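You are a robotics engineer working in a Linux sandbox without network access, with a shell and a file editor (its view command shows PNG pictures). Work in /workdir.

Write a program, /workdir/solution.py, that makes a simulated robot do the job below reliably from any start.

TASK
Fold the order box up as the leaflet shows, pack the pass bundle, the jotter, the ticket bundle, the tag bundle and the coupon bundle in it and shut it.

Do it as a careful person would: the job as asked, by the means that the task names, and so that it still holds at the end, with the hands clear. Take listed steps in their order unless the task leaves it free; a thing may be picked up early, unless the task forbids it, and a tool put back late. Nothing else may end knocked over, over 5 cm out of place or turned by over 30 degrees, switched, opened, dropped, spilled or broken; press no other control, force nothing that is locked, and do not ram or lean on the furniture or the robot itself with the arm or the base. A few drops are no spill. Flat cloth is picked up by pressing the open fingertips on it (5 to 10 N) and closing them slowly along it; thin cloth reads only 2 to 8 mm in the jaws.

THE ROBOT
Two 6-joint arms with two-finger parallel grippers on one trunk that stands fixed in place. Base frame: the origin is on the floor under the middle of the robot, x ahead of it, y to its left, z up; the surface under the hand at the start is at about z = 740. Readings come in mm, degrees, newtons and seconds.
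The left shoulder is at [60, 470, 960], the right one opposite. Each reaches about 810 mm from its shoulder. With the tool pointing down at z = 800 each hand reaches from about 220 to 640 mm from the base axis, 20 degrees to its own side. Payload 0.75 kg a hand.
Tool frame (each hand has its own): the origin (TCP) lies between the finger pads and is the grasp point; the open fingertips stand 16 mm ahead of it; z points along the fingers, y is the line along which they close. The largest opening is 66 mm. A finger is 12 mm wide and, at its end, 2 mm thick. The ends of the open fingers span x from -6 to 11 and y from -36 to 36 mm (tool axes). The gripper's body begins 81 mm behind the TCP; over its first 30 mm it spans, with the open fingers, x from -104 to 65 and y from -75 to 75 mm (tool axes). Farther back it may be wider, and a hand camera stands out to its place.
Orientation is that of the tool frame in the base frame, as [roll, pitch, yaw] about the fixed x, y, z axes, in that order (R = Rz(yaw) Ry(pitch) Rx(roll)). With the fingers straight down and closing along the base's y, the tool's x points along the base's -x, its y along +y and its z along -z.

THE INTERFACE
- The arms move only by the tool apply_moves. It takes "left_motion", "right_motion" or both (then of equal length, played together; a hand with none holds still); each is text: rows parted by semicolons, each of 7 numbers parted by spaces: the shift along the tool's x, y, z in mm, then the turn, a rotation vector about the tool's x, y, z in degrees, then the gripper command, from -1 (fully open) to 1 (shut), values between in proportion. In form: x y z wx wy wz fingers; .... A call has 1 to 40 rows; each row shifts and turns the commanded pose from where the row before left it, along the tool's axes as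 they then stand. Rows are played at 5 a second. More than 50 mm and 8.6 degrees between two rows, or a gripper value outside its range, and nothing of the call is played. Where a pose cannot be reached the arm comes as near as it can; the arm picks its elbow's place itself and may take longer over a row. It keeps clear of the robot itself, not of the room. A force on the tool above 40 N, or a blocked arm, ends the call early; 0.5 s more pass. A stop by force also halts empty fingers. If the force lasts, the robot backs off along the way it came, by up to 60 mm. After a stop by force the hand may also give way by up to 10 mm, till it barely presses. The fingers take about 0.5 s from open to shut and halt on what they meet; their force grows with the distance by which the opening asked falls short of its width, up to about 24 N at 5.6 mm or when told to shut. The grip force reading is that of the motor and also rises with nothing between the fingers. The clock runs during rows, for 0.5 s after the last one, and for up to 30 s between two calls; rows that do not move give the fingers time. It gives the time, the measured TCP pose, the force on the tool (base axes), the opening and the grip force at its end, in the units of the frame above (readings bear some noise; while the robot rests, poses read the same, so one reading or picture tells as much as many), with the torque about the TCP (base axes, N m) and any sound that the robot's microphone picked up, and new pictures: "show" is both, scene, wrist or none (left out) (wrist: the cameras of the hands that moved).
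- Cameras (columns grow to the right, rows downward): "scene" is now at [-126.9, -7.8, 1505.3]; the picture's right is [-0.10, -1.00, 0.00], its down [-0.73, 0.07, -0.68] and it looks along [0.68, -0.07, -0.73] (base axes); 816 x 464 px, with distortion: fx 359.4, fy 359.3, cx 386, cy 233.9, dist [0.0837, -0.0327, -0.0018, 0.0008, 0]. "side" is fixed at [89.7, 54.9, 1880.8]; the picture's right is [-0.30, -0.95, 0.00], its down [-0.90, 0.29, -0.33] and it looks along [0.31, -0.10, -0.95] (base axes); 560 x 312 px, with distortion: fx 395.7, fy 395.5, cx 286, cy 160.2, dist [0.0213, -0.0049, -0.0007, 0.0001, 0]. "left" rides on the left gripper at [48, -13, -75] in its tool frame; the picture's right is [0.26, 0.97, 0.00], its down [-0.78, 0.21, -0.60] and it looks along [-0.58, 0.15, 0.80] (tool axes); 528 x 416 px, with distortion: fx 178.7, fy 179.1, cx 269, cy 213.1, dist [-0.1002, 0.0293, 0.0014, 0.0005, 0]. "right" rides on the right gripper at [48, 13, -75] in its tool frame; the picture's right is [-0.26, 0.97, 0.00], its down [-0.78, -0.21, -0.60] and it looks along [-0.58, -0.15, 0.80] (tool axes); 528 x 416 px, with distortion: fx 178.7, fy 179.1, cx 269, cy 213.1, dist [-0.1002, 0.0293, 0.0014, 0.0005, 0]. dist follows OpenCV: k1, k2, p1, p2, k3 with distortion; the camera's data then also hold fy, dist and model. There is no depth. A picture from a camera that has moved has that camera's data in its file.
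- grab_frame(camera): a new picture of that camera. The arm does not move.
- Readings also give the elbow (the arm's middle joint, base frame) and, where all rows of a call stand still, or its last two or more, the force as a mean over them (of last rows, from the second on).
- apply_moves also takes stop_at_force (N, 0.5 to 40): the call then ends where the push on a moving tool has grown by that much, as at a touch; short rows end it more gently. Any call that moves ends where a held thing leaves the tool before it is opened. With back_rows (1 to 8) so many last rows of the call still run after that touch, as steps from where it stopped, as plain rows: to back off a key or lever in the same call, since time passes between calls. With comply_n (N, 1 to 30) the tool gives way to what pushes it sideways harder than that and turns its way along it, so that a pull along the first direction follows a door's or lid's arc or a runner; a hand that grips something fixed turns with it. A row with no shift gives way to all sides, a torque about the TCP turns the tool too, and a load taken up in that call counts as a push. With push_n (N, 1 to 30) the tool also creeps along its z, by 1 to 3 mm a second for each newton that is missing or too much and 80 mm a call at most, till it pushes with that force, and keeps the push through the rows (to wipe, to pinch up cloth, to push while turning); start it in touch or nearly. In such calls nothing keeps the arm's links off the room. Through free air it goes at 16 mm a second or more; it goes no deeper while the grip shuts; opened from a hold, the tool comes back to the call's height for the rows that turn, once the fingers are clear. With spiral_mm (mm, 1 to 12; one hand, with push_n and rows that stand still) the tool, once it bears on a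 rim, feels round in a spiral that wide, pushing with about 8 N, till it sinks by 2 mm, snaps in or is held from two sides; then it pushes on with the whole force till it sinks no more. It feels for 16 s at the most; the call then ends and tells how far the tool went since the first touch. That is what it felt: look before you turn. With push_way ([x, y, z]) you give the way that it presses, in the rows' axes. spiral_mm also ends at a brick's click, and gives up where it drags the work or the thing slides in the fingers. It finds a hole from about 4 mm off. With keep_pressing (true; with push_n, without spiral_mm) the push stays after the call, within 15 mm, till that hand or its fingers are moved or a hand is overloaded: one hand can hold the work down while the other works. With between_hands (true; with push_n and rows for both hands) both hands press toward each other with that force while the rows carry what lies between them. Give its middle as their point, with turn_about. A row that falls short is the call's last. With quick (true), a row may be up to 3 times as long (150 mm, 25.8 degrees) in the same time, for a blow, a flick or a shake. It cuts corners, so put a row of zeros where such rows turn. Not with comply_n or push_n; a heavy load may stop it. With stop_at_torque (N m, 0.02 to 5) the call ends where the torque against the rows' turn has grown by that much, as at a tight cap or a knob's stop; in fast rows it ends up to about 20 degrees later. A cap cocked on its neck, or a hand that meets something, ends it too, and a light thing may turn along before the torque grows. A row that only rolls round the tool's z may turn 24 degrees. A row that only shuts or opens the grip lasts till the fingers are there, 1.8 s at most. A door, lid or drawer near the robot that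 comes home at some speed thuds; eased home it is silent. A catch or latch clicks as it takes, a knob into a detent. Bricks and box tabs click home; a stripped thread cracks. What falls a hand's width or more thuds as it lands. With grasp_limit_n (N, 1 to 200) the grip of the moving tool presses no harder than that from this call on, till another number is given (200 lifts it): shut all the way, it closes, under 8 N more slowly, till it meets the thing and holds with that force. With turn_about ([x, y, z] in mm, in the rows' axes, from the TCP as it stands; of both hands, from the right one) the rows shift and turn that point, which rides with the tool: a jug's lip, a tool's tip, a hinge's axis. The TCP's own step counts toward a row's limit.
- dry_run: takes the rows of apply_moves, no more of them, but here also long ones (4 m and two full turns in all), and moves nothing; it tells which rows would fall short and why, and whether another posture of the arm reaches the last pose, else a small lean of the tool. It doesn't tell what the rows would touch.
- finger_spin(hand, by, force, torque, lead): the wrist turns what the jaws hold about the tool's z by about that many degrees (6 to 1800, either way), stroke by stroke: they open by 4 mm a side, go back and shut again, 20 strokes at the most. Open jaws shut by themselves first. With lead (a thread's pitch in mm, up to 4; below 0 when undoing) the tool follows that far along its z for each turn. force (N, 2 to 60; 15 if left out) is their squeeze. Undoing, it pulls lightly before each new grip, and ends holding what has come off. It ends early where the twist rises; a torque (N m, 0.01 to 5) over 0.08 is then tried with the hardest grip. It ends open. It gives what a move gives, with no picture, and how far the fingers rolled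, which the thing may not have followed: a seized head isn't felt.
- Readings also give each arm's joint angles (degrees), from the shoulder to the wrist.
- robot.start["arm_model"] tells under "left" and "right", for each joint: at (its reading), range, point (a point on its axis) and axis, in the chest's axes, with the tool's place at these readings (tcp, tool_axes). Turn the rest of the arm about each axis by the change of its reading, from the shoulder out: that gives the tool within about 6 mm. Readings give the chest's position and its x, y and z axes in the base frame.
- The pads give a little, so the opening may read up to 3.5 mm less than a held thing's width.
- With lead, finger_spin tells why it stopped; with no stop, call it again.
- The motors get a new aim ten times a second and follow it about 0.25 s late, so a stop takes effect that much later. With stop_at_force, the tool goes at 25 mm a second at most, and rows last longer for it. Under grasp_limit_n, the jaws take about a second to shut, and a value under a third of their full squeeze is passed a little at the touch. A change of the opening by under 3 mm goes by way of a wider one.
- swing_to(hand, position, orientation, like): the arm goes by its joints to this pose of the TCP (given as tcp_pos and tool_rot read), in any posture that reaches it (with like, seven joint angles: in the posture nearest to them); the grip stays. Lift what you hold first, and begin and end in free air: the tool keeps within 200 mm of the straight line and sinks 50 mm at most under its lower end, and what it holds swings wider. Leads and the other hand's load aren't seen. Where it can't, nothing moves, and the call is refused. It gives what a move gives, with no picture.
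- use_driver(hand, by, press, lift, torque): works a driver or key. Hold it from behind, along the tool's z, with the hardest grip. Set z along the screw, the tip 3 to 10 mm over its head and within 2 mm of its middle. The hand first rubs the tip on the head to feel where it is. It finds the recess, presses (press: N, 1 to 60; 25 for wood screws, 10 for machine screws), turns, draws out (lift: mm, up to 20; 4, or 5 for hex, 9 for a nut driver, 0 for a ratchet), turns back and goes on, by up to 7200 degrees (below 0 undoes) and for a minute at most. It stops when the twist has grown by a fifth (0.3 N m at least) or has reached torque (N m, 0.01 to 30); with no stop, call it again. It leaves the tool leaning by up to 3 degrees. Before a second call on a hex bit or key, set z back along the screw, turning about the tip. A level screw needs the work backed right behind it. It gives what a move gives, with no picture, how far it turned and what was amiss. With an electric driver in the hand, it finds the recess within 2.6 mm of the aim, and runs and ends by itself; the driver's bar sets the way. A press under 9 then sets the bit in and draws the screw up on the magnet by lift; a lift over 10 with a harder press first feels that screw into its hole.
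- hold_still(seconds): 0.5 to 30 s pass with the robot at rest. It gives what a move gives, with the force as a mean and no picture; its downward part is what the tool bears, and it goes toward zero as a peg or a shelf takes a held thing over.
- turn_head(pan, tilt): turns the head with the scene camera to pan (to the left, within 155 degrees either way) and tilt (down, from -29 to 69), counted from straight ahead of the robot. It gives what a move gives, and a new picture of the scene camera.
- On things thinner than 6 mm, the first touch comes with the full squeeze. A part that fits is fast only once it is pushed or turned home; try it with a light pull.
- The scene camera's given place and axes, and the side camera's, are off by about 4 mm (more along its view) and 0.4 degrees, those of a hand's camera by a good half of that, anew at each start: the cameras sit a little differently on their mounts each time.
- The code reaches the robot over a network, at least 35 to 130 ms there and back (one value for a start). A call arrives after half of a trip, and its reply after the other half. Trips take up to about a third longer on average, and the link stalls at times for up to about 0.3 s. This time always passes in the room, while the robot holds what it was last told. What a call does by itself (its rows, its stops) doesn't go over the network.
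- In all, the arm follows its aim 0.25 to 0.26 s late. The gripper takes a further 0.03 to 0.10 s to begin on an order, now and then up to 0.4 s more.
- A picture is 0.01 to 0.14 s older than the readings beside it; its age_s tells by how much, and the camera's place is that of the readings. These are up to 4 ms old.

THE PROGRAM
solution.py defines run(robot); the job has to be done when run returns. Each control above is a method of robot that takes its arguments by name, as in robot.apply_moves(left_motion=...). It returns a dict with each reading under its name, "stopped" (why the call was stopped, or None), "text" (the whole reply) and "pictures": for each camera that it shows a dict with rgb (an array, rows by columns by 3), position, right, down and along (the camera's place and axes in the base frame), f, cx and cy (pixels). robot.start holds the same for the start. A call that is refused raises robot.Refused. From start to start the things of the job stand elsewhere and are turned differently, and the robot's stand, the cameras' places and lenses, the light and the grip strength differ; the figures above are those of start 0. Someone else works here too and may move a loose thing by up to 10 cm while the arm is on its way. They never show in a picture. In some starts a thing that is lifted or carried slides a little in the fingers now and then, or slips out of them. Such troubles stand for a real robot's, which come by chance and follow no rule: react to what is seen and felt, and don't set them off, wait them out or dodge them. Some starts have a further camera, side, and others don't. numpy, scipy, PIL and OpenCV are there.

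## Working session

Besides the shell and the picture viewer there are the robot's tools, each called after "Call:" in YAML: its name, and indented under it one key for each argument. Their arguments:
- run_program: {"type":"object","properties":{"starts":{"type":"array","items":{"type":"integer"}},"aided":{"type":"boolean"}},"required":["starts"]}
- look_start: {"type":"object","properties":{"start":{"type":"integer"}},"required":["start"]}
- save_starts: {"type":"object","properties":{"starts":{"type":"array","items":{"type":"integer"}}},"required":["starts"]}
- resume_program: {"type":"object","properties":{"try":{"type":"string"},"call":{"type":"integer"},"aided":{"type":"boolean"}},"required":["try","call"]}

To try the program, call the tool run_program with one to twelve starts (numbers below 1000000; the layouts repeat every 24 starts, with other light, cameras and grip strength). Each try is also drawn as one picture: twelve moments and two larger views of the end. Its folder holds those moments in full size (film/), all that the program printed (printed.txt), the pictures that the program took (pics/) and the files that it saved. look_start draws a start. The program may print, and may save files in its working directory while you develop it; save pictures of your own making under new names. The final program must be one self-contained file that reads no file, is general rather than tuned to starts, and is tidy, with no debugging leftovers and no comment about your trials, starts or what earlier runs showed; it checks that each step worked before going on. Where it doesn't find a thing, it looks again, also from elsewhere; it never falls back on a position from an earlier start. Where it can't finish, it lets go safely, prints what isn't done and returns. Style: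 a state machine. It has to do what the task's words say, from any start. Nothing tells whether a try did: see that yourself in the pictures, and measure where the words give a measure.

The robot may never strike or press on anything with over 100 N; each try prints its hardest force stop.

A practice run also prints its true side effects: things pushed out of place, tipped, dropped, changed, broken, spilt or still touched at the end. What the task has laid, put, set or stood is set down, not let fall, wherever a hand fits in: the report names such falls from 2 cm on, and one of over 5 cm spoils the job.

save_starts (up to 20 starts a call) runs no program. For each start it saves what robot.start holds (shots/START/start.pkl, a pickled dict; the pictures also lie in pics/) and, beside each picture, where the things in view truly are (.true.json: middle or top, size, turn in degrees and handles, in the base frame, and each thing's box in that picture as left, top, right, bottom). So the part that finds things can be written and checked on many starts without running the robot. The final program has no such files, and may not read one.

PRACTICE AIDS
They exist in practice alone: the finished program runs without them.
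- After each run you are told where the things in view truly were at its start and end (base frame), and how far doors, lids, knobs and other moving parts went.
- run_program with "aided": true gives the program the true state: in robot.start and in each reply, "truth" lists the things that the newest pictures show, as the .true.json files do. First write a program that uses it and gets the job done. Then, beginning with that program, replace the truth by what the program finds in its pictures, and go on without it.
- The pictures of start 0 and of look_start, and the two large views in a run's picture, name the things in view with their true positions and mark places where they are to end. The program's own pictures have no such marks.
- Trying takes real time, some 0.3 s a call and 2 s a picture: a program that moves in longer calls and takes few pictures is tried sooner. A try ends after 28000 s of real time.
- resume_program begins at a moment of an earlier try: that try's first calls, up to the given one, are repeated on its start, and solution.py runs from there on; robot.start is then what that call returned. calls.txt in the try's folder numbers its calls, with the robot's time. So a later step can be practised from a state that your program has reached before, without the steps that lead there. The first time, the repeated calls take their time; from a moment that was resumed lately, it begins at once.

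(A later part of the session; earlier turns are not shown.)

```bash
cd /workdir; cat dev/b.py dev/full.py dev/harness.py dev/e20.py dev/g.sh dev/m.py; ls pics runs | head -100
```

```text
#!/usr/bin/env python3
"b.py EXP.py [run markname]"
import sys,glob,os,base64; sys.path.insert(0,'/workdir/dev')
from v import *
res=None
if len(sys.argv)>2:
    d=rundir(sys.argv[2]); ms=[]
    with open(d+'/marks.pkl','rb') as f:
        while True:
            try: ms.append(pickle.load(f))
            except EOFError: break
    m=[m for m in ms if m['name']==sys.argv[3] or str(m['n'])==sys.argv[3]][-1]; res=base64.b64encode(pickle.dumps(m)).decode(); print('resume',os.path.basename(d),m['n'])
src=''.join(open(f).read() for f in sorted(glob.glob('/workdir/src/[a-y]_*.py')))+'RESUME=%r\n'%(res,)+open('/workdir/dev/harness.py').read()+open('/workdir/dev/'+sys.argv[1]).read()
compile(src,'solution.py','exec')
open('/workdir/solution.py','w').write(src)
def experiment(g,st):
    job=Job(g)
    if st: job.stages=job.stages[len(job.stages)-st['memo']-EXTRA:]; job.calibrated=True
    job.run('decide' if st else 'survey')
EXTRA=0
import builtins, pickle, base64, traceback
np.set_printoptions(precision=1,suppress=True,linewidth=200)
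def say(*a):
    with open('out.txt','a') as f: builtins.print(*a,file=f)
VERBOSE=False
SHORT={'front':'F','top':'T','inner':'I','back':'B','lid':'L','flap':'P',('side',-1):'Sn',('side',1):'Sf',('wing',-1):'Wn',('wing',1):'Wf',('ear',-1,1):'Enf',('ear',1,1):'Eff',('ear',-1,-1):'Enb',('ear',1,-1):'Efb'}
TSHORT={'front wall':'F','wall top':'T','inner wall':'I','back wall':'B','lid':'L','lid flap':'P','right side':'Sn','left side':'Sf','right lid wing':'Wn','left lid wing':'Wf','right front ear':'Enf','left front ear':'Eff','right back ear':'Enb','left back ear':'Efb'}
def describe(E): return '(%.0f %.0f %.1f) '%tuple(E.x[:3])+' '.join('%s%.0f'%(k,E.angle(n)) for n,k in SHORT.items() if abs(E.angle(n))>1.5)
def true_state(g,only=None):
    th=g.robot.truth; b=th.get('order box')
    if not th: return ''
    return '|| '+(('(%.0f %.0f %.0f%s) '%(*b['centre'][:2],wrap(b['yaw']+180),' tilt%d'%b['tilt'] if b['tilt'] else '')) if b else '')+' '.join('%s%.0f'%(k,th['order box '+n]['now']) for n,k in TSHORT.items() if 'order box '+n in th and abs(th['order box '+n]['now'])>1.5)
class Logged:
    def __init__(s,robot): s.r=robot; s.start=robot.start; s.Refused=robot.Refused; s.n=0; s.rig=None; s.last=robot.start; s.truth={}
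    def __getattr__(s,name):
        fn=getattr(s.r,name)
        def call(**kw):
            r=fn(**kw); s.n+=1
            if 'left_tcp_pos' in r: s.last=r
            d={k:v for k,v in {**s.last,**r}.items() if k!='pictures'}; d['n']=s.n; d['cams']={}; d['call']=name
            for c,p in (r.get('pictures') or {}).items():
                cv2.imwrite('c%03d_%s.png'%(s.n,c),p['rgb'][...,::-1]); d['cams'][c]={k:v for k,v in p.items() if k!='rgb'}
            g=s.rig; d['x']=g.estimate.x.copy()
            if d['cams']: d['cov']=g.estimate.cov.astype(np.float32)
            d['goal']={h:a.goal and vars(a.goal) for h,a in g.arms.items()}; d['cmd']={h:a.command for h,a in g.arms.items()}
            with open('log.pkl','ab') as f: pickle.dump(d,f)
            extra=[l[:200] for l in r['text'].split('\n') if not l.startswith(('stops so far','t:','left_','right_','chest','head','left joints','right joints','stopped'))]
            if name!='grab_frame' and (VERBOSE or r['stopped'] or extra):
              for h in HANDS:
                if h+'_motion' in kw or kw.get('hand')==h:
                    p,R,_=g.estimate.arm(h,joint_angles(h,*read_pose(r,h))); go=g.arms[h].goal; B=rz(g.estimate.x[2]); o=vec(*g.estimate.x[:2],TABLE)
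                    if go: say(s.n,'t%.0f'%r['t'],h[0],'tip',(p+R@tip_offset(0,0)-o)@B,'err',(p-go.position)@B,'%.1f'%np.linalg.norm(rotvec(R@go.axes.T)),'F',np.array(r[h+'_wrist_force'])@B,'gap',r[h+'_finger_gap'],r[h+'_grip_force'],(r['stopped'] or '')[:70],extra or '')
            if r.get('pictures') and 'truth' in r:
                t=r['truth']; th={x['name']:x for x in (t['things'] if isinstance(t,dict) else t)}; s.truth.update(th); b=th.get('order box')
            return r
        return call
def mark(g,name,memo=None):
    st=dict(n=g.robot.n,name=name,x=g.estimate.x,cov=g.estimate.cov,memo=memo,packed=list(g.packed),focus=g.focus,bundles={n:vars(b) for n,b in g.bundles.items()},reply={k:v for k,v in g.reply.items() if k!='pictures'},arms={h:dict(goal=a.goal and vars(a.goal),command=a.command,strain=a.strain,drag=a.drag) for h,a in g.arms.items()})
    with open('marks.pkl','ab') as f: pickle.dump(st,f)
    say('== MARK',name,'call',g.robot.n,'t',g.reply['t'],describe(g.estimate),true_state(g))
def restore(g):
    st=pickle.loads(base64.b64decode(RESUME)); g.robot.n=st['n']; g.estimate.x=st['x']; g.estimate.cov=st['cov']; g.reply=g.robot.last=st['reply']
    for h,a in st['arms'].items():
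        vars(g.arms[h]).update(a); g.arms[h].goal=a['goal'] and Pose(**a['goal'])
    for n,b in st.get('bundles',{}).items(): g.bundles[n]=Bundle(n,b['place'],b['floor'])
    g.packed=st.get('packed',[]); g.focus=st.get('focus',0)
    for a in g.arms.values(): a.adrift=False
    return st
def run(robot):
    L=Logged(robot); g=Rig(L); L.rig=g
    st=restore(g) if RESUME else None
    try: experiment(g,st)
    except Exception: say(traceback.format_exc()[-900:])
def clearance(pl,pr):
    S=[]
    for p in (pl,pr):
        l=np.vstack([hand_spheres(p.gap),(50,0,-80,26)]); S.append(np.c_[p.position+l[:,:3]@p.axes.T,l[:,3]])
    return (np.linalg.norm(S[0][:,None,:3]-S[1][None,:,:3],axis=2)-S[0][:,3:]-S[1][:,3]).min()
def probe(g,cams=('scene','left','right'),tag=''):
    if 'truth' not in g.robot.start: return
    g.robot.truth.clear()
    for c in cams: g.view(c)
    say('   PROBE',tag,g.robot.n,true_state(g))
def errs(g,name,place):
    t=g.robot.truth.get(name)
    if not t: return ''
    return 'off %s %.0f z%.0f tilt %s'%((place[:2]-t['centre'][:2])@rz(t['yaw'])[:2,:2],wrap(place[2]-t['yaw']),t['centre'][2]-748,t['tilt'])
VERBOSE=False
def pack(g):
    slide_box(g,vec(412,28,0),spots=((0,50),(0,-200)))
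    find_bundles(g,list(BUNDLES))
    for n in BUNDLES: move_bundle(g,n,berth)
    stand_back(g); look(g,'scene',*HANDS); mark(g,'packed')
def wings(g):
    for name,al,w,L in ((('wing',NEAR),-250,43.4,165),(('wing',FAR),-250,43.4,165),('flap',0,43.3,174)):
        pinch_up(g,'right',name,al,w); stand_back(g,-120); look(g,'scene','right')
        fold_over(g,'right',name,al,w,L,158,[(0,0,-160),(2,0,-150),(4,0,-125)])
        stand_back(g,-120); look(g,'scene',*HANDS)
    mark(g,'wings')
def stack_holds(g):
    ways=[]
    point=box_point(g,39,22,CARD+2*BUNDLE_HEIGHT)
    for lean in (30,38,45):
        for sw in (0,-20,-40):
            ways.append((abs(lean-38)/5+abs(sw)/30,[resting_on(point,leaning(heading('left',point)+sw,lean),20,10)]))
    return ways
def shut(g):
    global VERBOSE
    E=g.estimate
    ways=choose(g,{'right':lid_lifts(g),'left':stack_holds(g)}); P=ways['right']
    travel(g,{'right':P[0].but(-P[0].axes[:,2]*40),'left':hover(ways['left'][0],30)})
    take_places(g,{'left':ways['left']},True)
    g.move({'right':P[:1]},speed=10); g.move({'right':P[1:2]},wait=2)
    g.move({'right':P[2:10]},speed=10,wait=20)
    g.move({'right':P[6:9][::-1]+P[10:11]},speed=10); g.move({'right':P[-1:]},wait=1)
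    g.move({'right':[P[-1].but(-P[-1].axes[:,2]*50)]}); probe(g,tag='lifted')
    E.suppose('back',10,1); E.suppose('lid',9,1); mark(g,'lifted')
    VERBOSE=True
    P=choose(g,{'right':lid_pushes(g,20)})['right']; B=choose(g,{'left':braces(g)})['left'][0]
    travel(g,{'right':P[0]},170)
    g.move({'right':P[1:2]},speed=10)
    g.move({'right':P[2:7]},speed=10); probe(g,tag='105')
    H=g.goal('left'); g.move({'left':[hover(H,0),hover(H,40),hover(B,55).but((0,15,0)),B.but((0,15,0)),B]},speed=15); probe(g,tag='braced'); mark(g,'braced',[vars(p) for p in P])
    for k,t in ((7,120),(8,135),(9,150),(10,160),(11,170),(12,175),(13,180)):
        g.move({'right':P[k:k+1]},speed=6); probe(g,tag=t)
    g.move({'right':[P[-1].but(force=(0,0,-10))]},wait=25); probe(g,tag='pressed'); mark(g,'pressed')
    g.move({'right':[hover(P[-1],0),hover(P[-1],60)]},speed=5,wait=10); probe(g,tag='free')
    mark(g,'shut')
def experiment(g,st):
    pack(g); wings(g); shut(g)
#!/bin/bash
# g.sh RUN [regex] [n lines]
/workdir/dev/s.sh $1 "${2:-MARK|TROUBLE|PROBE|clicks|seat|GIVE|fold|peak|pinch|fit|tipped|Error}" 220 | sed -E 's/Enf[0-9]+ Eff[0-9]+ Enb[0-9]+ Efb[0-9]+/E/g; s/F(89|90|91) T(89|90|91) I(89|90|91)/FTI/g; s/Sn(8[6-9]|9[01]) Sf(8[6-9]|9[01])/SS/g' | cut -c1-170 | head -${3:-100}
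#!/usr/bin/env python3
"""m.py RUN name1 name2 ... : montage; scene pics are cropped"""
import sys,glob,os
from PIL import Image, ImageDraw
run=sys.argv[1]
d=sorted(glob.glob(f'/workdir/runs/{int(run):03d}_*'))[0] if run.isdigit() else run
crop=(230,130,610,400); ims=[]; cols=3; S=(528,416)
for n in sorted(sys.argv[2:],key=lambda a:"=" not in a):
    if n.startswith('crop='): crop=tuple(map(int,n[5:].split(','))); continue
    if n.startswith('cols='): cols=int(n[5:]); continue
    if n.startswith('size='): S=tuple(map(int,n[5:].split(','))); continue
    k=n.rstrip('slrd'); 
    for ch in n[len(k):]:
        cam={'s':'scene','l':'left','r':'right','d':'side'}[ch]
        f=(glob.glob(f'{d}/**/c{int(k):03d}_{cam}.png',recursive=True)+['none'])[0]
        if not os.path.exists(f): print('no',f); continue
        im=Image.open(f).convert('RGB')
        if cam=='scene': im=im.crop(crop)
        elif cam in('left','right'): im=im.rotate(180)
        im=im.resize(S,Image.LANCZOS).point(lambda v:int(255*(v/255)**0.8))
        ImageDraw.Draw(im).text((3,3),f'{k} {cam}',fill=(255,0,0)); ims.append(im)
W=Image.new('RGB',(S[0]*min(cols,len(ims)),S[1]*((len(ims)+cols-1)//cols)))
for i,im in enumerate(ims): W.paste(im,(i%cols*S[0],i//cols*S[1]))
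W.save('/workdir/pics/m.png')
pics:
a.png
all0.png
all1.png
b.png
l0.png
l13.png
l2.png
l4.png
m.png

runs:
002_start1
004_start0
005_start15
006_start15
007_start15
008_start15
009_start15
010_start15
011_start15
012_start2
013_start2
013_start23
013_start7
014_start2
015_start2
016_start2
017_start2
018_start2
019_start2
020_start2
021_start2
022_start2
023_start2
024_start2
025_start2
026_start2
027_start2
028_start2
029_start2
030_start2
031_start2
032_start2
033_start2
034_start2
035_start2
036_start2
037_start2
038_start2
039_start2
040_start2
041_start2
042_start2
043_start2
044_start2
045_start2
046_start2
047_start10
047_start15
047_start19
047_start3
048_start15
048_start3
049_start3
050_start3
```

```bash
cd /workdir; cat src/c_vision.py
```

```text
# ------------------------------------------------------------------ seeing

class View:
    """One picture with its camera's data and the arms' readings."""

    def __init__(self, camera, picture, reply):
        self.camera = camera
        self.rgb = np.asarray(picture["rgb"])
        self.position = np.array(picture["position"], float)
        self.axes = np.array([picture["right"], picture["down"], picture["along"]], float).T
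        self.focal = vec(picture["f"], picture.get("fy", picture["f"]))
        self.centre = vec(picture["cx"], picture["cy"])
        self.dist = picture.get("dist", [0] * 5)
        self.tools = {hand: read_pose(reply, hand) for hand in HANDS}
        self.joints = {hand: joint_angles(hand, *self.tools[hand]) for hand in HANDS}
        self.gaps = {hand: reply[hand + "_finger_gap"] for hand in HANDS}
        smooth = cv2.GaussianBlur(self.rgb.astype(np.float32), (0, 0), 0.7)
        self.light = smooth.mean(2)
        self.warmth = (smooth[..., 0] - smooth[..., 2]) / (3 * self.light + 30)

    def project(self, pose, points):
        local = (points - pose[0]) @ pose[1]
        depth = np.maximum(local[..., 2], 1)
        x, y = local[..., 0] / depth, local[..., 1] / depth
        k1, k2, p1, p2, k3 = self.dist
        r2 = np.minimum(x * x + y * y, 5)
        scale = 1 + r2 * (k1 + r2 * (k2 + r2 * k3))
        u = x * scale + 2 * p1 * x * y + p2 * (r2 + 2 * x * x)
        v = y * scale + 2 * p2 * x * y + p1 * (r2 + 2 * y * y)
        return np.stack([u, v], -1) * self.focal + self.centre

    def shows(self, pose, points, border=4):
        pixels = self.project(pose, points)
        size = vec(*self.light.shape[::-1])
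        ahead = unit(points - pose[0]) @ pose[1][:, 2] > 0.45
        return ahead & (pixels > border).all(-1) & (pixels < size - 1 - border).all(-1)


def sample(image, pixels):
    return map_coordinates(image, [pixels[..., 1], pixels[..., 0]], order=1, mode="nearest")


def hand_spheres(gap):
    """The gripper as spheres (x, y, z, radius) in its tool frame."""
    spheres = [(0, y, -93, 24) for y in (-60, -30, 0, 30, 60)]
    spheres += [(0, 0, z, 38) for z in (-120, -155, -190)]
    spheres += [(-50, 0, -120, 24), (-84, 0, -116, 30)]
    for s in (-1, 1):
        for z in (13, 7, 0, -8, -17, -27, -38, -50, -65):
            taper = min(16 - z, 70) / 74
            spheres.append((3, s * (gap / 2 + 1 + 8 * taper), z, 5.5 + 15 * taper))
    return np.array(spheres, float)


PLACE, ANGLES = slice(0, 3), slice(3, 17)
ARM = {"left": slice(17, 26), "right": slice(26, 35)}
MOUNT = {"left": slice(35, 41), "right": slice(41, 47), "scene": slice(47, 53), "side": slice(53, 59)}
JITTER = vec(0.15, 0.15, 0.15, 0.06, 0.06, 0.06)
EDGE_NOISE, EDGE_BIAS = 0.8, 0.5


def slot(name):
    return 2 + NAMES.index(name)


class Estimate:
    """Box place, crease angles and the errors of arms and cameras, with their covariance.

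    It is kept up to date by fitting the model's outline to the card's outline in pictures.
    """

    def __init__(self):
        self.x = np.zeros(59)
        self.x[:2] = 400, 40
        spread = np.zeros(59)
        spread[PLACE] = 10, 10, 3
        spread[ANGLES] = 0.05
        for hand in HANDS:
            spread[ARM[hand]] = 1.2, 0.6, 0.6, 2.5, 2.5, 2.5, 1.5, 1.5, 1.2
            spread[MOUNT[hand]] = 1.5, 1.5, 2.5, 0.2, 0.2, 0.2
        for camera in ("scene", "side"):
            spread[MOUNT[camera]] = 3, 3, 6, 0.35, 0.35, 0.35
        self.cov = np.diag(spread**2)

    def take(self, other):
        self.x, self.cov = other.x.copy(), other.cov.copy()
        return self

    def angle(self, name):
        return self.x[slot(name)]

    def suppose(self, name, angle, spread):
        """Take a crease to be at this angle, give or take the spread."""
        i = slot(name)
        self.x[i] = angle
        self.cov[i, :] = self.cov[:, i] = 0
        self.cov[i, i] = spread**2

    def settle(self):
        """Take the creases to stay as they are."""
        for name in NAMES[1:]:
            self.suppose(name, self.angle(name), 0.05)

    def loosen(self, shift, yaw):
        """Allow for the box having slid and turned."""
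        self.cov[PLACE, PLACE] += np.diag([shift**2, shift**2, yaw**2])

    def frames(self, x=None):
        x = self.x if x is None else x
        return panel_frames(x[PLACE], x[ANGLES])

    def arm(self, hand, joints, x=None):
        """Where the tool and the joints truly are at these joint readings."""
        error = (self.x if x is None else x)[ARM[hand]]
        position, axes, points, _ = chain(hand, joints + error[:6])
        return position + error[6:], axes, points + error[6:]

    def reading(self, hand, position, axes):
        """The joint readings at which the tool truly has this pose."""
        error = self.x[ARM[hand]]
        return joint_angles(hand, position - error[6:], axes) - error[:6]

    def camera(self, view, x=None, jitter=np.zeros(6)):
        x = self.x if x is None else x
        position, axes = view.position, view.axes
        if view.camera in HANDS:
            read_position, read_axes = view.tools[view.camera]
            true_position, true_axes, _ = self.arm(view.camera, view.joints[view.camera], x)
            change = true_axes @ read_axes.T
            position, axes = true_position + change @ (position - read_position), change @ axes
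        error = x[MOUNT[view.camera]] + jitter
        return position + axes @ error[:3], axes @ turn(error[3:])

    def robot_hides(self, view, eye, points, margin):
        """Which points lie behind (or in line with) a part of the robot."""
        spheres = []
        for hand in HANDS:
            position, axes, joints = self.arm(hand, view.joints[hand])
            local = hand_spheres(view.gaps[hand])
            if hand == view.camera:
                local = local[local[:, 2] > -70]
            else:
                local = np.vstack([local, (50, 0, -80, 30)])
                local[:, 3] += margin
                for a, b in (joints[1:3], joints[2:4]):
                    spheres += [(*(a + (b - a) * t), 42 + margin) for t in np.linspace(0, 1, 8)]
            spheres += list(np.c_[position + local[:, :3] @ axes.T, local[:, 3] + 1])
        spheres = np.array(spheres)
        centres = spheres[:, :3] - eye
        along = unit(points - eye) @ centres.T
        miss = (centres**2).sum(1) - along**2
        return ((along > 0) & (miss < spheres[:, 3]**2)).any(1)

    def outline(self, view, x, jitter, reach):
        """The model's edge points that this view should show against something other than card."""
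        frames = self.frames(x)
        pose = self.camera(view, x, jitter)
        axes = np.array([frames[name][0] for name in NAMES])[RIM_PANEL]
        origins = np.array([frames[name][1] for name in NAMES])[RIM_PANEL]
        carry = lambda v: np.einsum("nij,nj->ni", axes, v)
        normals, faces = carry(RIM_NORMAL), axes[:, :, 2]
        sight = unit(pose[0] - origins - carry(RIM_POINT))
        facing, edge_on = (faces * sight).sum(1), (normals * sight).sum(1)
        local = RIM_POINT - np.outer(np.sign(facing * edge_on), UP) * CARD / 2
        points = origins + carry(local)
        tangents = np.cross(faces, normals)
        outward = unit(np.cross(tangents, sight))
        outward *= np.sign((outward * normals).sum(1))[:, None]
        keep = view.shows(pose, points)
        scale = np.linalg.norm(points - pose[0], axis=1)[:, None] / view.focal[0]
        for step in (1.5, 2 + reach / 2):
            rays = unit(points + outward * (0.7 + scale * step) - pose[0])
            keep &= np.isinf(card_depth(frames, pose[0], rays))
        keep &= ~self.robot_hides(view, pose[0], points, 4 + reach / 2)
        keep &= (points[:, 0] - 180) * (pose[0][2] - 833) > (180 - pose[0][0]) * (833 - points[:, 2])
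        pixels = view.project(pose, points)
        across = unit(view.project(pose, points + tangents) - pixels)[:, ::-1] * [1, -1]
        across *= np.sign((across * (view.project(pose, points + outward) - pixels)).sum(1))[:, None]
        return RIM_PANEL[keep], local[keep], pixels[keep], across[keep]

    @staticmethod
    def edge_offsets(view, pixels, across, reach):
        """How far out along each normal the card ends, and whether an edge was found there."""
        steps = np.arange(-reach - 1, reach + 1.01, 0.5)
        profile = sample(view.warmth, pixels[:, None] + steps[:, None] * across[:, None])
        drop = profile[:, :-4] - profile[:, 4:]
        steps = steps[2:-2]
        best = (drop * (1 - 0.4 * (steps / reach)**2)).argmax(1)
        peak = drop[np.arange(len(best)), best]
        weight = np.maximum(drop - 0.6 * peak[:, None], 0) * (abs(steps - steps[best, None]) <= 2)
        offsets = (weight * steps).sum(1) / (weight.sum(1) + 1e-9) + EDGE_BIAS
        return offsets, (peak > 0.03) & (best > 0) & (best < len(steps) - 1)

    def fit(self, views, reaches=(8, 5, 3, 3)):
        """Fit the estimate to the views; gives the share of the outline that then matches."""
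        size = len(self.x)
        total = size + 6 * len(views)
        prior = np.zeros((total, total))
        prior[:size, :size] = np.linalg.inv(self.cov)
        prior[size:, size:] = np.diag(np.tile(JITTER, len(views))**-2.0)
        mean = np.r_[self.x, np.zeros(total - size)]
        state = mean.copy()
        for reach in reaches:
            terms = [self.linearise(view, state, size + 6 * k, reach) for k, view in enumerate(views)]
            slopes, offsets, found = (np.concatenate(part) for part in zip(*terms))
            step = np.zeros(total)
            for width in (reach, reach / 2, reach / 4, max(reach / 6, 0.6)):
                misses = offsets - slopes @ step
                weights = found / (1 + (misses / width)**2)**2 / EDGE_NOISE**2
                information = prior + slopes.T @ (slopes * weights[:, None])
                step = np.linalg.solve(information, slopes.T @ (weights * offsets) + prior @ (mean - state))
            state += step
            self.x = state[:size].copy()
        self.cov = np.linalg.inv(information)[:size, :size]
        return np.sum(found & (abs(misses) < 1.5)) / (len(found) + 1)

    def linearise(self, view, state, first, reach):
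        """Edge offsets in one view and their slopes by the state."""
        size, own = len(self.x), slice(first, first + 6)
        panel, local, pixels, across = self.outline(view, state[:size], state[own], reach)

        def placed(s):
            frames = self.frames(s)
            axes = np.array([frames[name][0] for name in NAMES])[panel]
            return np.array([frames[name][1] for name in NAMES])[panel] + np.einsum("nij,nj->ni", axes, local)

        points, pose = placed(state), self.camera(view, state, state[own])
        parts = [PLACE, ANGLES, MOUNT[view.camera], own, ARM.get(view.camera, slice(0, 0))]
        slopes = np.zeros((len(panel), len(state)))
        for i in np.r_[tuple(parts)]:
            nudged = state.copy()
            nudged[i] += 0.01
            if i < ANGLES.stop:
                moved = view.project(pose, placed(nudged))
            else:
                moved = view.project(self.camera(view, nudged, nudged[own]), points)
            slopes[:, i] = ((moved - pixels) * across).sum(1) / 0.01
        return (slopes, *self.edge_offsets(view, pixels, across, reach))


def top_view(estimate, view, height, xs, ys):
    """The picture redrawn on a level plane (rows along x), and where the plane is seen."""
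    points = np.stack([*np.meshgrid(xs, ys, indexing="ij"), np.full((len(xs), len(ys)), height)], -1)
    pose = estimate.camera(view)
    pixels = view.project(pose, points).astype(np.float32)
    seen = view.shows(pose, points, 1)
    seen &= ~estimate.robot_hides(view, pose[0], points.reshape(-1, 3), 8).reshape(seen.shape)
    seen &= (points[..., 0] - 180) * (pose[0][2] - 833) > (180 - pose[0][0]) * (833 - height)
    return cv2.remap(view.rgb, pixels[..., 0], pixels[..., 1], cv2.INTER_LINEAR).astype(np.float32), seen


def find_box(estimate, view, yaws):
    """Place (x, y, yaw) at which the box, folded as estimated, best covers the card seen in a wide view."""
    cell = 5.0
    xs, ys = np.arange(-200, 1100, cell), np.arange(-750, 750, cell)
    rgb, seen = top_view(estimate, view, TABLE, xs, ys)
    warmth = (rgb[..., 0] - rgb[..., 2]) / (rgb.sum(2) + 30)
    middle = seen & (abs(xs - 430) < 200)[:, None] & (abs(ys) < 450)
    table, card = np.percentile(warmth[middle], (25, 90))
    vote = np.float32((np.clip((warmth - table) / (card - table), 0, 1) * 2 - 1) * seen)
    eye, centre = estimate.camera(view)[0], estimate.x[:2]
    best = (-1, None)
    for yaw in yaws:
        inside = np.zeros((161, 161), np.uint8)
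        for name, (axes, origin) in panel_frames((*centre, yaw), estimate.x[ANGLES]).items():
            rays = origin + PANELS[name].corners @ axes[:, :2].T - eye
            shadow = eye[:2] + rays[:, :2] * (TABLE - eye[2]) / rays[:, 2:]
            cv2.fillConvexPoly(inside, np.int32(((shadow - centre) / cell + 80)[:, ::-1] * 16), 1, shift=4)
        shape = np.float32(2.0 * inside - cv2.dilate(inside, np.ones((9, 9), np.uint8)))
        scores = cv2.matchTemplate(vote, shape, cv2.TM_CCORR)
        i, j = np.unravel_index(scores.argmax(), scores.shape)
        score = scores[i, j] / abs(shape).sum()
        if score > best[0]:
            best = score, vec(xs[i + 80], ys[j + 80], wrap(yaw))
    return best[1]
```

```bash
cd /workdir; cat src/c_wbundles.py src/g_pack.py
```

```text
# ----------------------------------------------------- seeing the bundles
# Colours are differences from the table's, on the scales of log_colours().

BUNDLE_HEIGHT = 16.0
BUNDLES = {
    "pass bundle": (89, 51, (-0.28, 0.02, -0.05, 0.12)),
    "jotter": (89, 51, (0.04, 0.02, 0.13, 0.2)),
    "ticket bundle": (90, 45, (0.13, -0.36, -0.02, 0.12)),
    "tag bundle": (80, 45, (0.46, 0.52, 0.02, 0.12)),
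    "coupon bundle": (80, 40, (0.03, 0.44, -0.08, 0.12)),
}
BAND_COLOUR = (0.46, 0.22, -0.07, 0.03)
ON_TABLE = (0, 0, -0.03, 0.07), (1, 1, 1, 0.8)            # the ground's colour, and the scales' weights
ON_CARD = (0.5, 0.14, -0.45, 0), (1, 1, 0.35, 0)


def log_colours(rgb, cell):
    """Warmth, greenness, lightness and fine print; a colour cast only adds a constant to them."""
    r, g, b = np.moveaxis(np.log(rgb + 10), -1, 0)
    light = (r + g + b) / 3
    size = 2 * int(5 / cell) + 1
    strokes = cv2.morphologyEx(light, cv2.MORPH_BLACKHAT, np.ones((size, size), np.uint8))
    return np.stack([r - b, 1.2 * (2 * g - r - b), 0.8 * (light + strokes),
                     cv2.GaussianBlur(np.minimum(3 * strokes, 0.5), (0, 0), 4 / cell)])


def bundle_regions(name, offsets, cell, parallax):
    """Soft masks of the ground round a bundle, its top, its band and the sides that show, in its own axes."""
    length, width, _ = BUNDLES[name]

    def patch(middle, *half):
        return np.clip((half - abs(offsets - middle)) / cell + 0.5, 0, 1).prod(-1)

    top, band = patch(0, length / 2, width / 2), patch((0.277 * length, 0), 0.1 * length, width / 2)
    whole, around = (np.max([patch(t * parallax, length / 2 + rim, width / 2 + rim) for t in (0, 0.5, 1)], 0)
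                     for rim in (0, 10))
    return np.float32([around - whole, top - band, band, whole - top])


def match_bundle(estimate, view, name, centre, reach, cell, yaws, floor=0.0, ground=ON_TABLE):
    """The place (x, y, yaw) within reach of the centre where the bundle matches best, and how well (0 to 1)."""
    eye = estimate.camera(view)[0]
    parallax = (eye[:2] - centre[:2]) * min(BUNDLE_HEIGHT / (eye[2] - TABLE - floor), 0.2)
    pad = int((68 + np.linalg.norm(parallax)) / cell)
    xs, ys = (c + cell * np.arange(-int(reach / cell) - pad, int(reach / cell) + pad + 1) for c in centre[:2])
    rgb, seen = top_view(estimate, view, TABLE + floor + BUNDLE_HEIGHT, xs, ys)
    seen &= cv2.blur(rgb.mean(2), (3, 3)) > 0.18 * np.percentile(view.light, 75)
    colours = log_colours(rgb, cell) * seen * np.reshape(ground[1], (4, 1, 1))
    shape = [next_fast_len(n) for n in seen.shape]
    layers = rfft2(np.float32([seen, (colours**2).sum(0), *colours]), shape)
    colour = BUNDLES[name][2]
    palette = np.float32([ground[0], colour, BAND_COLOUR, (*colour[:2], colour[2] - 0.3, 0.15)]) * np.float32(ground[1])
    expected = palette[1:3] - palette[0]
    offsets = np.stack(np.meshgrid(*[cell * np.arange(pad, -pad - 1, -1)] * 2, indexing="ij"), -1)
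    best = vec(*centre[:2], 0), 0.0
    for yaw in yaws:
        own = rz(yaw)[:2, :2]
        regions = bundle_regions(name, offsets @ own, cell, parallax @ own)
        sums = irfft2(rfft2(regions, shape)[:, None] * layers, shape)[..., 2 * pad:len(xs), 2 * pad:len(ys)]
        counts, count = sums[:, 0], sums[:, 0].sum(0) + 1
        shown, drawn = sums[:, 2:].sum(0), np.tensordot(palette.T, counts, 1)
        shared = np.tensordot(palette, sums[:, 2:], 2) - (shown * drawn).sum(0) / count
        spread = sums[:, 1].sum(0) + np.tensordot((palette**2).sum(1), counts, 1) - (shown**2 + drawn**2).sum(0) / count
        means = sums[:3, 2:] / (counts[:3, None] + 1)
        steps = means[1:] - means[0]
        likeness = np.tensordot(expected, steps, 2) / np.sqrt((expected**2).sum() * (steps**2).sum((0, 1)) + 1e-6)
        visible = np.min(counts[:3] / regions[:3].sum((1, 2))[:, None, None], 0)
        scores = 2 * shared / (spread + 0.1) * np.maximum(likeness, 0)**4 * np.clip(visible / 0.45, 0, 1)
        i, j = np.unravel_index(scores.argmax(), scores.shape)
        if scores[i, j] > best[1]:
            best = vec(xs[i + pad], ys[j + pad], yaw), scores[i, j]
    return best


def spot_bundle(estimate, view, name, centres, reach, yaws, **where):
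    """Search coarsely round each of the centres, then finely."""
    place, _ = max((match_bundle(estimate, view, name, centre, reach, 4.0, yaws, **where) for centre in centres),
                   key=lambda found: found[1])
    return match_bundle(estimate, view, name, place, 7, 1.0, place[2] + np.arange(-12, 13, 2), **where)




# ------------------------------------------------------ handling the bundles

BERTHS = {      # x, y and yaw in the box's frame, and the height of what the bundle rests on
    "pass bundle": (39, 13, 90, CARD),
    "jotter": (39, 13, 90, CARD + BUNDLE_HEIGHT),
    "ticket bundle": (-42, 13, 90, CARD),
    "tag bundle": (-42, 13, 90, CARD + BUNDLE_HEIGHT),
    "coupon bundle": (-3, -61, 0, CARD),
}
TABLE_TILES = [vec(x, y) for x in (340, 600) for y in (-520, -260, 0, 260, 520)]
SURE = 0.4
CLEARANCE = 25.0
GRIP_HEIGHT = 2.5


class Bundle:
    """Where a bundle lies: x, y and yaw, and the height of what it rests on."""

    def __init__(self, name, place, floor=0.0):
        self.name, self.place, self.floor = name, place, floor
        self.length, self.width = BUNDLES[name][:2]

    def distance(self, points):
        """The least level distance of the points from the bundle."""
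        local = abs((points[:, :2] - self.place[:2]) @ rz(self.place[2])[:2, :2]) - (self.length / 2, self.width / 2)
        return (np.linalg.norm(np.maximum(local, 0), axis=1) + np.minimum(local.max(1), 0)).min()

    def points(self):
        grid = np.stack(np.meshgrid(*[np.linspace(-0.5, 0.5, 7)] * 2), -1).reshape(-1, 2) * (self.length, self.width)
        return self.place[:2] + grid @ rz(self.place[2])[:2, :2].T

    def grip(self, lean, flip, reverse, shift, tilt=0):
        """The open gripper astride the bundle."""
        along = rz(self.place[2] + reverse)
        height = TABLE + self.floor + GRIP_HEIGHT + 5 * np.sin(lean * RAD) + 0.2 * abs(tilt)
        point = vec(*self.place[:2], height) + along @ vec(shift + 5 * np.tan(lean * RAD), 0, 0)
        return at_tip(point, along @ rx(tilt) @ ry(-lean) @ DOWN @ rz(flip), min(self.width + 15, WIDEST))


def berth(rig, name):
    x, y, yaw, floor = BERTHS[name]
    return Bundle(name, vec(*box_point(rig, x, y, 0)[:2], rig.estimate.x[2] + yaw), floor)


def in_tray(rig, point):
    """How far the point lies inside the tray's walls (below zero: outside)."""
    local = abs((point[:2] - rig.estimate.x[:2]) @ box_axes(rig)[:2, :2]) - (SIDE_X, WALL_Y)
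    return -np.linalg.norm(np.maximum(local, 0)) - min(local.max(), 0)


def floor_under(rig, name, place):
    """The height of what a bundle at this place rests on."""
    for other in rig.bundles.values():
        if other.name != name and other.floor < BUNDLE_HEIGHT and other.distance(place[None]) < -3:
            return other.floor + BUNDLE_HEIGHT
    above = vec(*place[:2], TABLE + 300)
    return CARD if np.isfinite(card_depth(rig.estimate.frames(), above, -UP[None])[0]) else 0.0


def see_bundle(rig, view, name, centres, reach=132, floor=0.0, yaws=range(-180, 180, 12)):
    """The bundle as this view shows it near one of the centres, on the table or on the card; else None."""
    near_card = [centre for centre in centres if in_tray(rig, centre) > -300 - reach]
    found = [spot_bundle(rig.estimate, view, name, around, reach, yaws, floor=floor, ground=ground)
             for around, ground in ((centres, ON_TABLE), (near_card, ON_CARD)) if around]
    place, score = max(found, key=lambda pair: pair[1])
    rival = max(match_bundle(rig.estimate, view, other, place, 12, 3.0, place[2] + vec(0, 180), floor, ground)[1]
                for other in BUNDLES if other != name for ground in (ON_TABLE, ON_CARD))
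    say("  see", name, view.camera, place, "%.2f rival %.2f" % (score, rival), [round(float(f[1]), 2) for f in found], errs(rig, name, place))
    return Bundle(name, place, floor_under(rig, name, place)) if score > max(SURE, rival) else None


def find_bundles(rig, names):
    """Look for those of the bundles whose place is not known: from the head, then with the hands' cameras."""
    def search(view, centres):
        for name in names:
            if name not in rig.bundles:
                bundle = see_bundle(rig, view, name, centres)
                if bundle:
                    rig.bundles[name] = bundle
        return all(name in rig.bundles for name in names)

    if all(name in rig.bundles for name in names):
        return
    rest(rig)
    if search(rig.view("scene"), TABLE_TILES):
        return
    for hand, x, y in (("left", 430, 380), ("right", 430, -400), ("left", *rig.estimate.x[:2]),
                       ("right", 560, -330), ("left", 560, 300), ("right", 330, -220), ("left", 330, 250)):
        target = vec(x, y, TABLE)
        travel(rig, {hand: looking(hand, target, 300, 12, heading(hand, target)), OTHER[hand]: rest_pose(OTHER[hand])})
        if search(rig.view(hand), [target[:2] + corner for corner in product((-125, 125), repeat=2)]):
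            return
    raise Trouble("the %s is nowhere to be seen" % next(name for name in names if name not in rig.bundles))


def transfers(rig, bundle, target):
    """The best hand for taking the bundle to the target, with its score and its two grips."""
    others = [other for other in rig.bundles.values() if other.name != bundle.name and other.floor > bundle.floor - 8]
    ways = []
    for lean, flip, reverse, shift, tilt in product((0, 10, 20), (0, 180), (0, 180), (0, -15, 15), (0, -5, 5)):
        grip = bundle.grip(lean, flip, reverse, shift, tilt)
        tips = np.array([grip.tip(finger) for finger in (-1, 1)])
        crowding = max([11 - other.distance(tips) for other in others] + [0])
        cost = lean / 4 + abs(shift) / 4 + abs(tilt) + crowding
        ways += [(cost, [grip, target.grip(lean, flip, turned, shift)]) for turned in (0, 180)]
    best = {}
    for hand in HANDS:
        swivel = lambda poses: np.ptp([joint_angles(hand, p.position, p.axes)[5] for p in poses])
        options = [(cost + swivel(poses) / 100, poses) for cost, poses in ways
                   if min(reach_margin(hand, p.position, p.axes) for p in poses) > 2]
        best[hand] = ranked(rig, hand, options, 12)[0] if options else (-99, None)
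    hand = max(HANDS, key=lambda hand: best[hand][0])
    say("  transfer", bundle.name, hand, round(best[hand][0]))
    return (hand, *best[hand])


def draw_nearer(rig, bundle):
    """Press the fingertips on a bundle that lies where it cannot be gripped and draw it toward a better place."""
    hand = "left" if bundle.place[1] > 0 else "right"
    top = vec(*bundle.place[:2], TABLE + bundle.floor + BUNDLE_HEIGHT)
    toward = vec(400, 420 * SIDE_OF[hand], top[2]) - top
    things = np.vstack([card_spheres(rig.estimate.frames())[:, :2]]
                       + [other.points() for other in rig.bundles.values() if other.name != bundle.name])
    ways = []
    for swerve, length, lean in product((0, -25, 25, -50, 50), (70, 45), (0, 15, 30, 40, 50)):
        shift = rz(swerve) @ unit(toward) * length
        room = min(Bundle(bundle.name, bundle.place + shift * t).distance(things) for t in (0.5, 1))
        start = resting_on(top, leaning(heading(hand, top), lean), 14, 9)
        drag = start.force + 5 * unit(shift)
        cost = lean / 5 - shift @ unit(toward) / 10 - min(room, 15) / 2
        ways.append((cost, [start, start.but(force=drag), start.but(shift, force=drag)]))
    poses = choose(rig, {hand: ways})[hand]
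    del rig.bundles[bundle.name]
    travel(rig, {hand: hover(poses[0], 20), OTHER[hand]: rest_pose(OTHER[hand])}, 100)
    rig.move({hand: [hover(poses[0], 0), poses[0]]}, speed=4)
    rig.move({hand: poses[1:]}, speed=10)
    rig.move({hand: [hover(poses[-1], 0), hover(poses[-1], 30)]}, speed=10)
    rig.bundles[bundle.name] = Bundle(bundle.name, bundle.place + poses[-1].position - poses[0].position)


def take_bundle(rig, hand, bundle, grip):
    """Feel for the floor beside the bundle and close the fingers on it just above."""
    travel(rig, {hand: hover(grip, 25)}, 60)
    rig.trim(hand)
    rig.move({hand: [hover(grip, 6), hover(grip, -4)]}, speed=6)
    height = rig.now(hand).position[2] - grip.position[2] + GRIP_HEIGHT
    say("  touch %.1f" % height, rig.reply[hand + "_wrist_force"])
    if height > 9.5:
        raise Trouble("a finger came down on something beside the %s" % bundle.name)
    grip = hover(grip, height)
    rig.move({hand: [grip, grip, grip.but(gap=bundle.width - 9)]}, wait=2)
    if abs(rig.reply[hand + "_finger_gap"] - bundle.width + 1) > 3.5:
        raise Trouble("the fingers did not close on the %s" % bundle.name)
    rig.carried = hand, rig.goal(hand)


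def carry_way(rig, hand, start, end):
    """Poses from one grip to the other: low over the table, and just over the walls of the tray."""
    poses = []
    for pose in [start] + transit(hand, start, end, 20):
        clear = -in_tray(rig, pose.tip()) if rig.estimate.angle("front") > 45 else np.inf
        height = TABLE + GRIP_HEIGHT + np.interp(clear, (70, 110), (66, 28))
        poses.append(within_reach(hand, pose.but(UP * (height - pose.tip()[2]), gap=start.gap, force=(0, 0, 1))))
    return poses


def put_bundle(rig, hand, bundle, grip, target, leave):
    """Carry the bundle over, allow for how it then sits in the fingers, and set it down."""
    way = carry_way(rig, hand, rig.goal(hand), leave)
    low = max(sum(pose.tip()[2] < TABLE + 35 for pose in way), 1)
    rig.move({hand: way[:low]}, speed=25, carrying=True)
    now = rig.now(hand)
    middle = now.position + now.axes @ grip.axes.T @ (vec(*bundle.place[:2], TABLE + bundle.floor) - grip.position)
    lengthwise = unit(now.axes[:, 0] * (1, 1, 0))
    yaw = np.arctan2(lengthwise[1], lengthwise[0]) / RAD
    held = see_bundle(rig, rig.view(hand), bundle.name, [middle], 24, middle[2] - TABLE, (yaw, yaw + 180))
    slid = (held.place - middle)[:2] @ lengthwise[:2] if held else 0
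    say("  slid %.1f" % slid)
    leave = leave.but(-slid * unit(leave.axes[:, 0] * (1, 1, 0)), gap=way[0].gap)
    rig.move({hand: carry_way(rig, hand, way[low - 1], leave)}, speed=22, carrying=True)
    if in_tray(rig, target.place) > 0:
        confirm_box(rig)
    rig.move({hand: [hover(leave, 22), hover(leave, 9)]}, speed=22, carrying=True)
    rig.trim(hand)
    rig.move({hand: [hover(leave, 6), leave.but(force=(0, 0, -3))]}, speed=3)
    say("  down", rig.now(hand).position - leave.position)
    free = leave.but(gap=bundle.width + 6)
    rig.carried = None
    rig.move({hand: [free]}, wait=2)
    rig.move({hand: [hover(free, 20), hover(free, 55 - target.floor),
                     within_reach(hand, hover(free, 95 - target.floor).but(gap=WIDEST))]}, speed=15, wait=1)


def back_off(rig):
    """Set down whatever is held, open the fingers and take both hands up and away."""
    if rig.carried and rig.reply[rig.carried[0] + "_grip_force"] > 5 < rig.reply[rig.carried[0] + "_finger_gap"]:
        hand, grip = rig.carried
        rig.carried = None
        rig.move({hand: carry_way(rig, hand, rig.goal(hand).but(gap=grip.gap), grip) + [grip.but(force=(0, 0, -3))]}, speed=10)
    rig.carried = None
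    for hand in HANDS:
        pose = rig.goal(hand).but(force=(0, 0, 0))
        rig.move({hand: [pose, *[pose.but(gap=min(rig.now(hand).gap + 10, WIDEST))] * 2]}, grasp_limit_n=FULL_GRIP)
        rig.move({hand: [within_reach(hand, hover(rig.goal(hand), max(TABLE + 100 - pose.tip()[2], 0)))]}, speed=15)


def move_bundle(rig, name, target):
    """Take the bundle to the target and see where it has come to lie; or, if it has moved, only see that."""
    bundle = rig.bundles[name]
    hand, score, grips = transfers(rig, bundle, target)
    if score < -8:
        draw_nearer(rig, bundle)
        return
    del rig.bundles[name]
    travel(rig, {hand: within_reach(hand, hover(grips[0], 85)).but(gap=WIDEST), OTHER[hand]: rest_pose(OTHER[hand])}, 100)
    seen = see_bundle(rig, rig.view(hand), name, [bundle.place], floor=bundle.floor)
    if not seen:
        return
    taker, score, grips = transfers(rig, seen, target)
    if np.linalg.norm((seen.place - bundle.place)[:2]) < 25 and taker == hand and score >= -8:
        take_bundle(rig, hand, seen, grips[0])
        put_bundle(rig, hand, seen, grips[0], target, grips[1])
        seen = see_bundle(rig, rig.view(hand), name, [target.place], 40, target.floor)
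    if seen:
        rig.bundles[name] = seen


def swept_by(rig, places):
    """Points of the table that the box covers on its way to these places."""
    way = [rig.estimate.x[PLACE]]
    for place in places:
        way += slide_places(way[-1], place)
    return np.vstack([card_spheres(panel_frames(place, rig.estimate.x[ANGLES]))[:, :2] for place in way[::2] + way[-1:]])


def parking_place(rig, name, swept):
    """A place on the table, clear of the box's way and of the other bundles, where the bundle is easily taken again."""
    bundle = rig.bundles[name]
    others = np.vstack([other.points() for other in rig.bundles.values() if other.name != name])
    options = []
    for hand, ys in (("left", range(260, 521, 20)), ("right", range(-490, -199, 20))):
        for x, y, swivel in product(range(270, 591, 20), ys, (0, -45, 45, 90)):
            span = np.linalg.norm((x, y) - SHOULDER[hand][:2])
            cost = np.linalg.norm((x, y) - bundle.place[:2]) / 15 + max(span - 460, 260 - span, 0) / 5 + abs(swivel) / 15
            if (y > 0) == (bundle.place[1] > 0):
                options.append((cost, Bundle(name, vec(x, y, heading(hand, vec(x, y, 0)) + swivel))))
    best = np.inf, None
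    for cost, place in sorted(options, key=lambda pair: pair[0]):
        if cost < best[0]:
            cost += 2 * (max(CLEARANCE + 15 - place.distance(swept), 0) + max(30 - place.distance(others), 0))
            best = min(best, (cost, place), key=lambda pair: pair[0])
    say("  park", name, best[1].place, round(best[0]))
    return best[1]
```

View /workdir/pics/a.png

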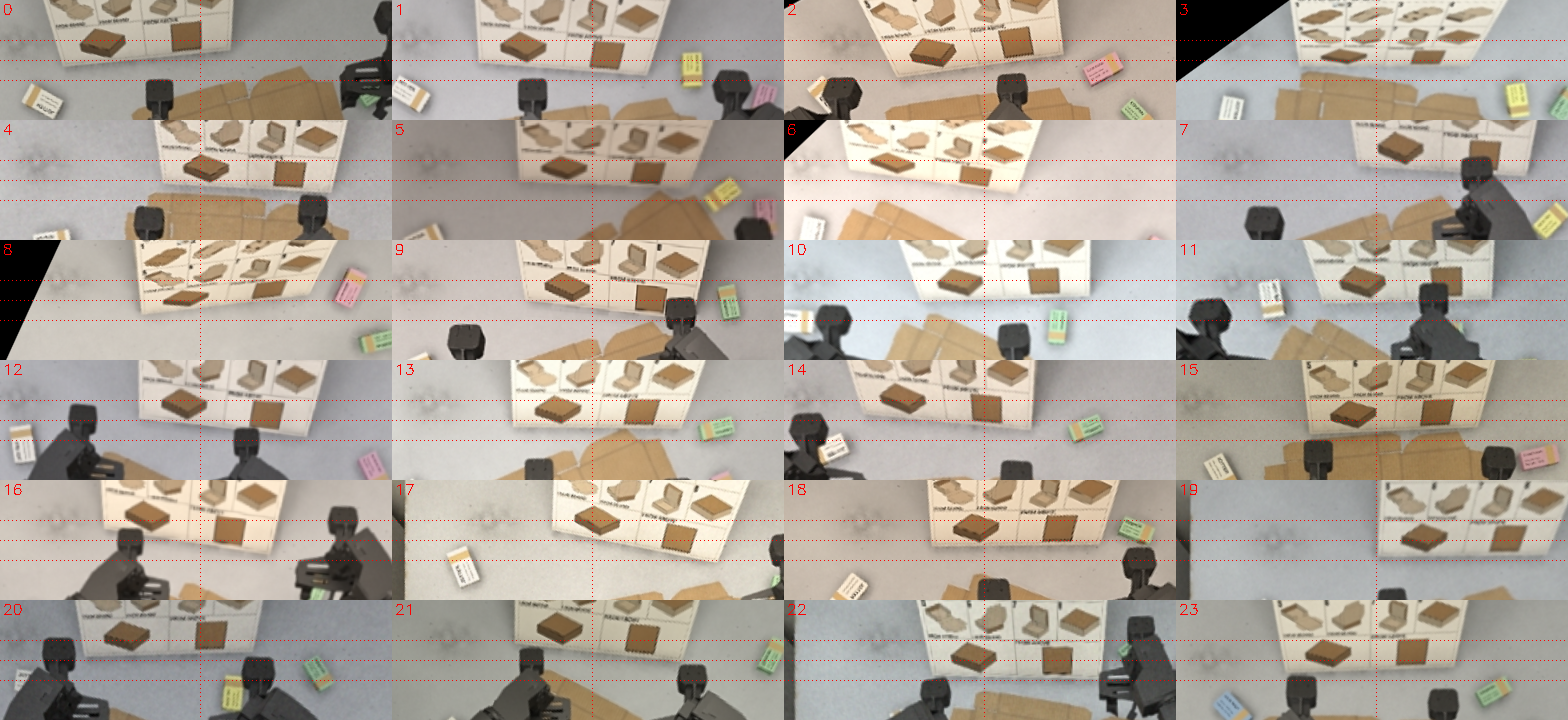

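```bash
cd /workdir; ls -la pics; cat dev/s.sh dev/l.py dev/sub.py; ls runs/050_start3 | head -30; tail -5 runs/050_start3/calls.txt; grep -l -i leaflet dev/e*.py; ls runs/002_start1 runs/002_start1/pics | head -60
```

```text
total 12604
drwxr-xr-x 2 agent agent    4096 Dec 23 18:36 .
drwxr-xr-x 8 agent agent    4096 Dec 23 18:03 ..
-rw-r--r-- 1 agent agent 1369182 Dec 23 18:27 a.png
-rw-r--r-- 1 agent agent 4051678 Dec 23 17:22 all0.png
-rw-r--r-- 1 agent agent 3957306 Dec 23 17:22 all1.png
-rw-r--r-- 1 agent agent 1469873 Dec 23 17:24 b.png
-rw-r--r-- 1 agent agent  389695 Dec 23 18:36 l0.png
-rw-r--r-- 1 agent agent  375835 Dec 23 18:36 l13.png
-rw-r--r-- 1 agent agent  349084 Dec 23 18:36 l2.png
-rw-r--r-- 1 agent agent  441223 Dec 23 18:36 l4.png
-rw-r--r-- 1 agent agent  471264 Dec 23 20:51 m.png
#!/bin/bash
# s.sh RUN [grep pattern] : outputs of all starts of a run
for d in $(ls -d /workdir/runs/$1_*); do echo "#### $d"; grep -E "${2:-.}" $d/out.txt | cut -c1-${3:-200}; done
#!/usr/bin/env python3
"l.py RUN from to : logged calls in the box frame"
import sys,glob,pickle
exec(''.join(open(f).read() for f in sorted(glob.glob('/workdir/src/[a-e]_*.py'))))
np.set_printoptions(precision=1,suppress=True,linewidth=200)
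d0=sorted(glob.glob('/workdir/runs/%03d_*%s'%(int(sys.argv[1].split(':')[0]),(sys.argv[1].split(':')+[''])[1])))[0]
f=open(d0+'/log.pkl','rb'); E=Estimate(); last={}
while True:
    try: d=pickle.load(f)
    except EOFError: break
    show=int(sys.argv[2])<=d['n']<=int(sys.argv[3]); E.x=d['x']; B=rz(E.x[2]); o=vec(*E.x[:2],TABLE)
    if d['cams'] and show:
        t=d.get('truth'); th={x['name']:x for x in (t['things'] if isinstance(t,dict) else t)} if t else {}; b=th.get('order box')
        print(d['n'],list(d['cams']),b and (b['centre'],wrap(b['yaw']+180),b['tilt']),{n[10:].replace('right','near').replace('left','far'):x['now'] for n,x in th.items() if 'now' in x and abs(x['now'])>0.3 and abs(x['now']-89.5)>1})
    for h in HANDS:
        go=d['goal'][h]
        if go and show and not d['cams'] and (h not in last or abs(last[h]['position']-go['position']).max()+abs(last[h]['gap']-go['gap'])+abs(last[h]['force']-go['force']).max()>0):
            p,R,_=E.arm(h,joint_angles(h,*read_pose(d,h)))
            print(d['n'],'t%.0f'%d['t'],h[0],'tip',(p+R@tip_offset(0,0)-o)@B,'err',(p-go['position'])@B,'z',R[:,2]@B,'F',np.array(d[h+'_wrist_force'])@B,'gap',d[h+'_finger_gap'],'/%.0f'%go['gap'],d[h+'_grip_force'],(d['stopped'] or '')[:60],' '.join(l for l in d['text'].split('\n') if 'heard' in l))
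        last[h]=go
def sub(f,a,b):
    f='/workdir/'+f; s=open(f).read(); assert a in s,(f,a); open(f,'w').write(s.replace(a,b))
def between(f,a,b,new):
    f='/workdir/'+f; s=open(f).read(); i=s.index(a); j=s.index(b,i+1) if b else len(s); open(f,'w').write(s[:i]+new+s[j:])
c200_scene.png
c204_right.png
c209_scene.png
c210_left.png
c211_right.png
c213_scene.png
c216_right.png
c217_scene.png
c219_right.png
c220_scene.png
c222_right.png
c227_right.png
c228_left.png
c230_right.png
c232_right.png
c234_right.png
c238_scene.png
c239_left.png
c240_right.png
c242_right.png
c247_right.png
c253_right.png
c255_scene.png
c261_scene.png
c262_left.png
c263_right.png
c265_scene.png
c268_right.png
c269_scene.png
c271_right.png
468 826.5 s apply_moves
469 826.6 s grab_frame
470 826.7 s grab_frame
471 826.9 s grab_frame
472 830.4 s apply_moves
runs/002_start1:
pics

runs/002_start1/pics:
000_left.json
000_left.png
000_right.json
000_right.png
000_scene.json
000_scene.png
000_side.json
000_side.png
```

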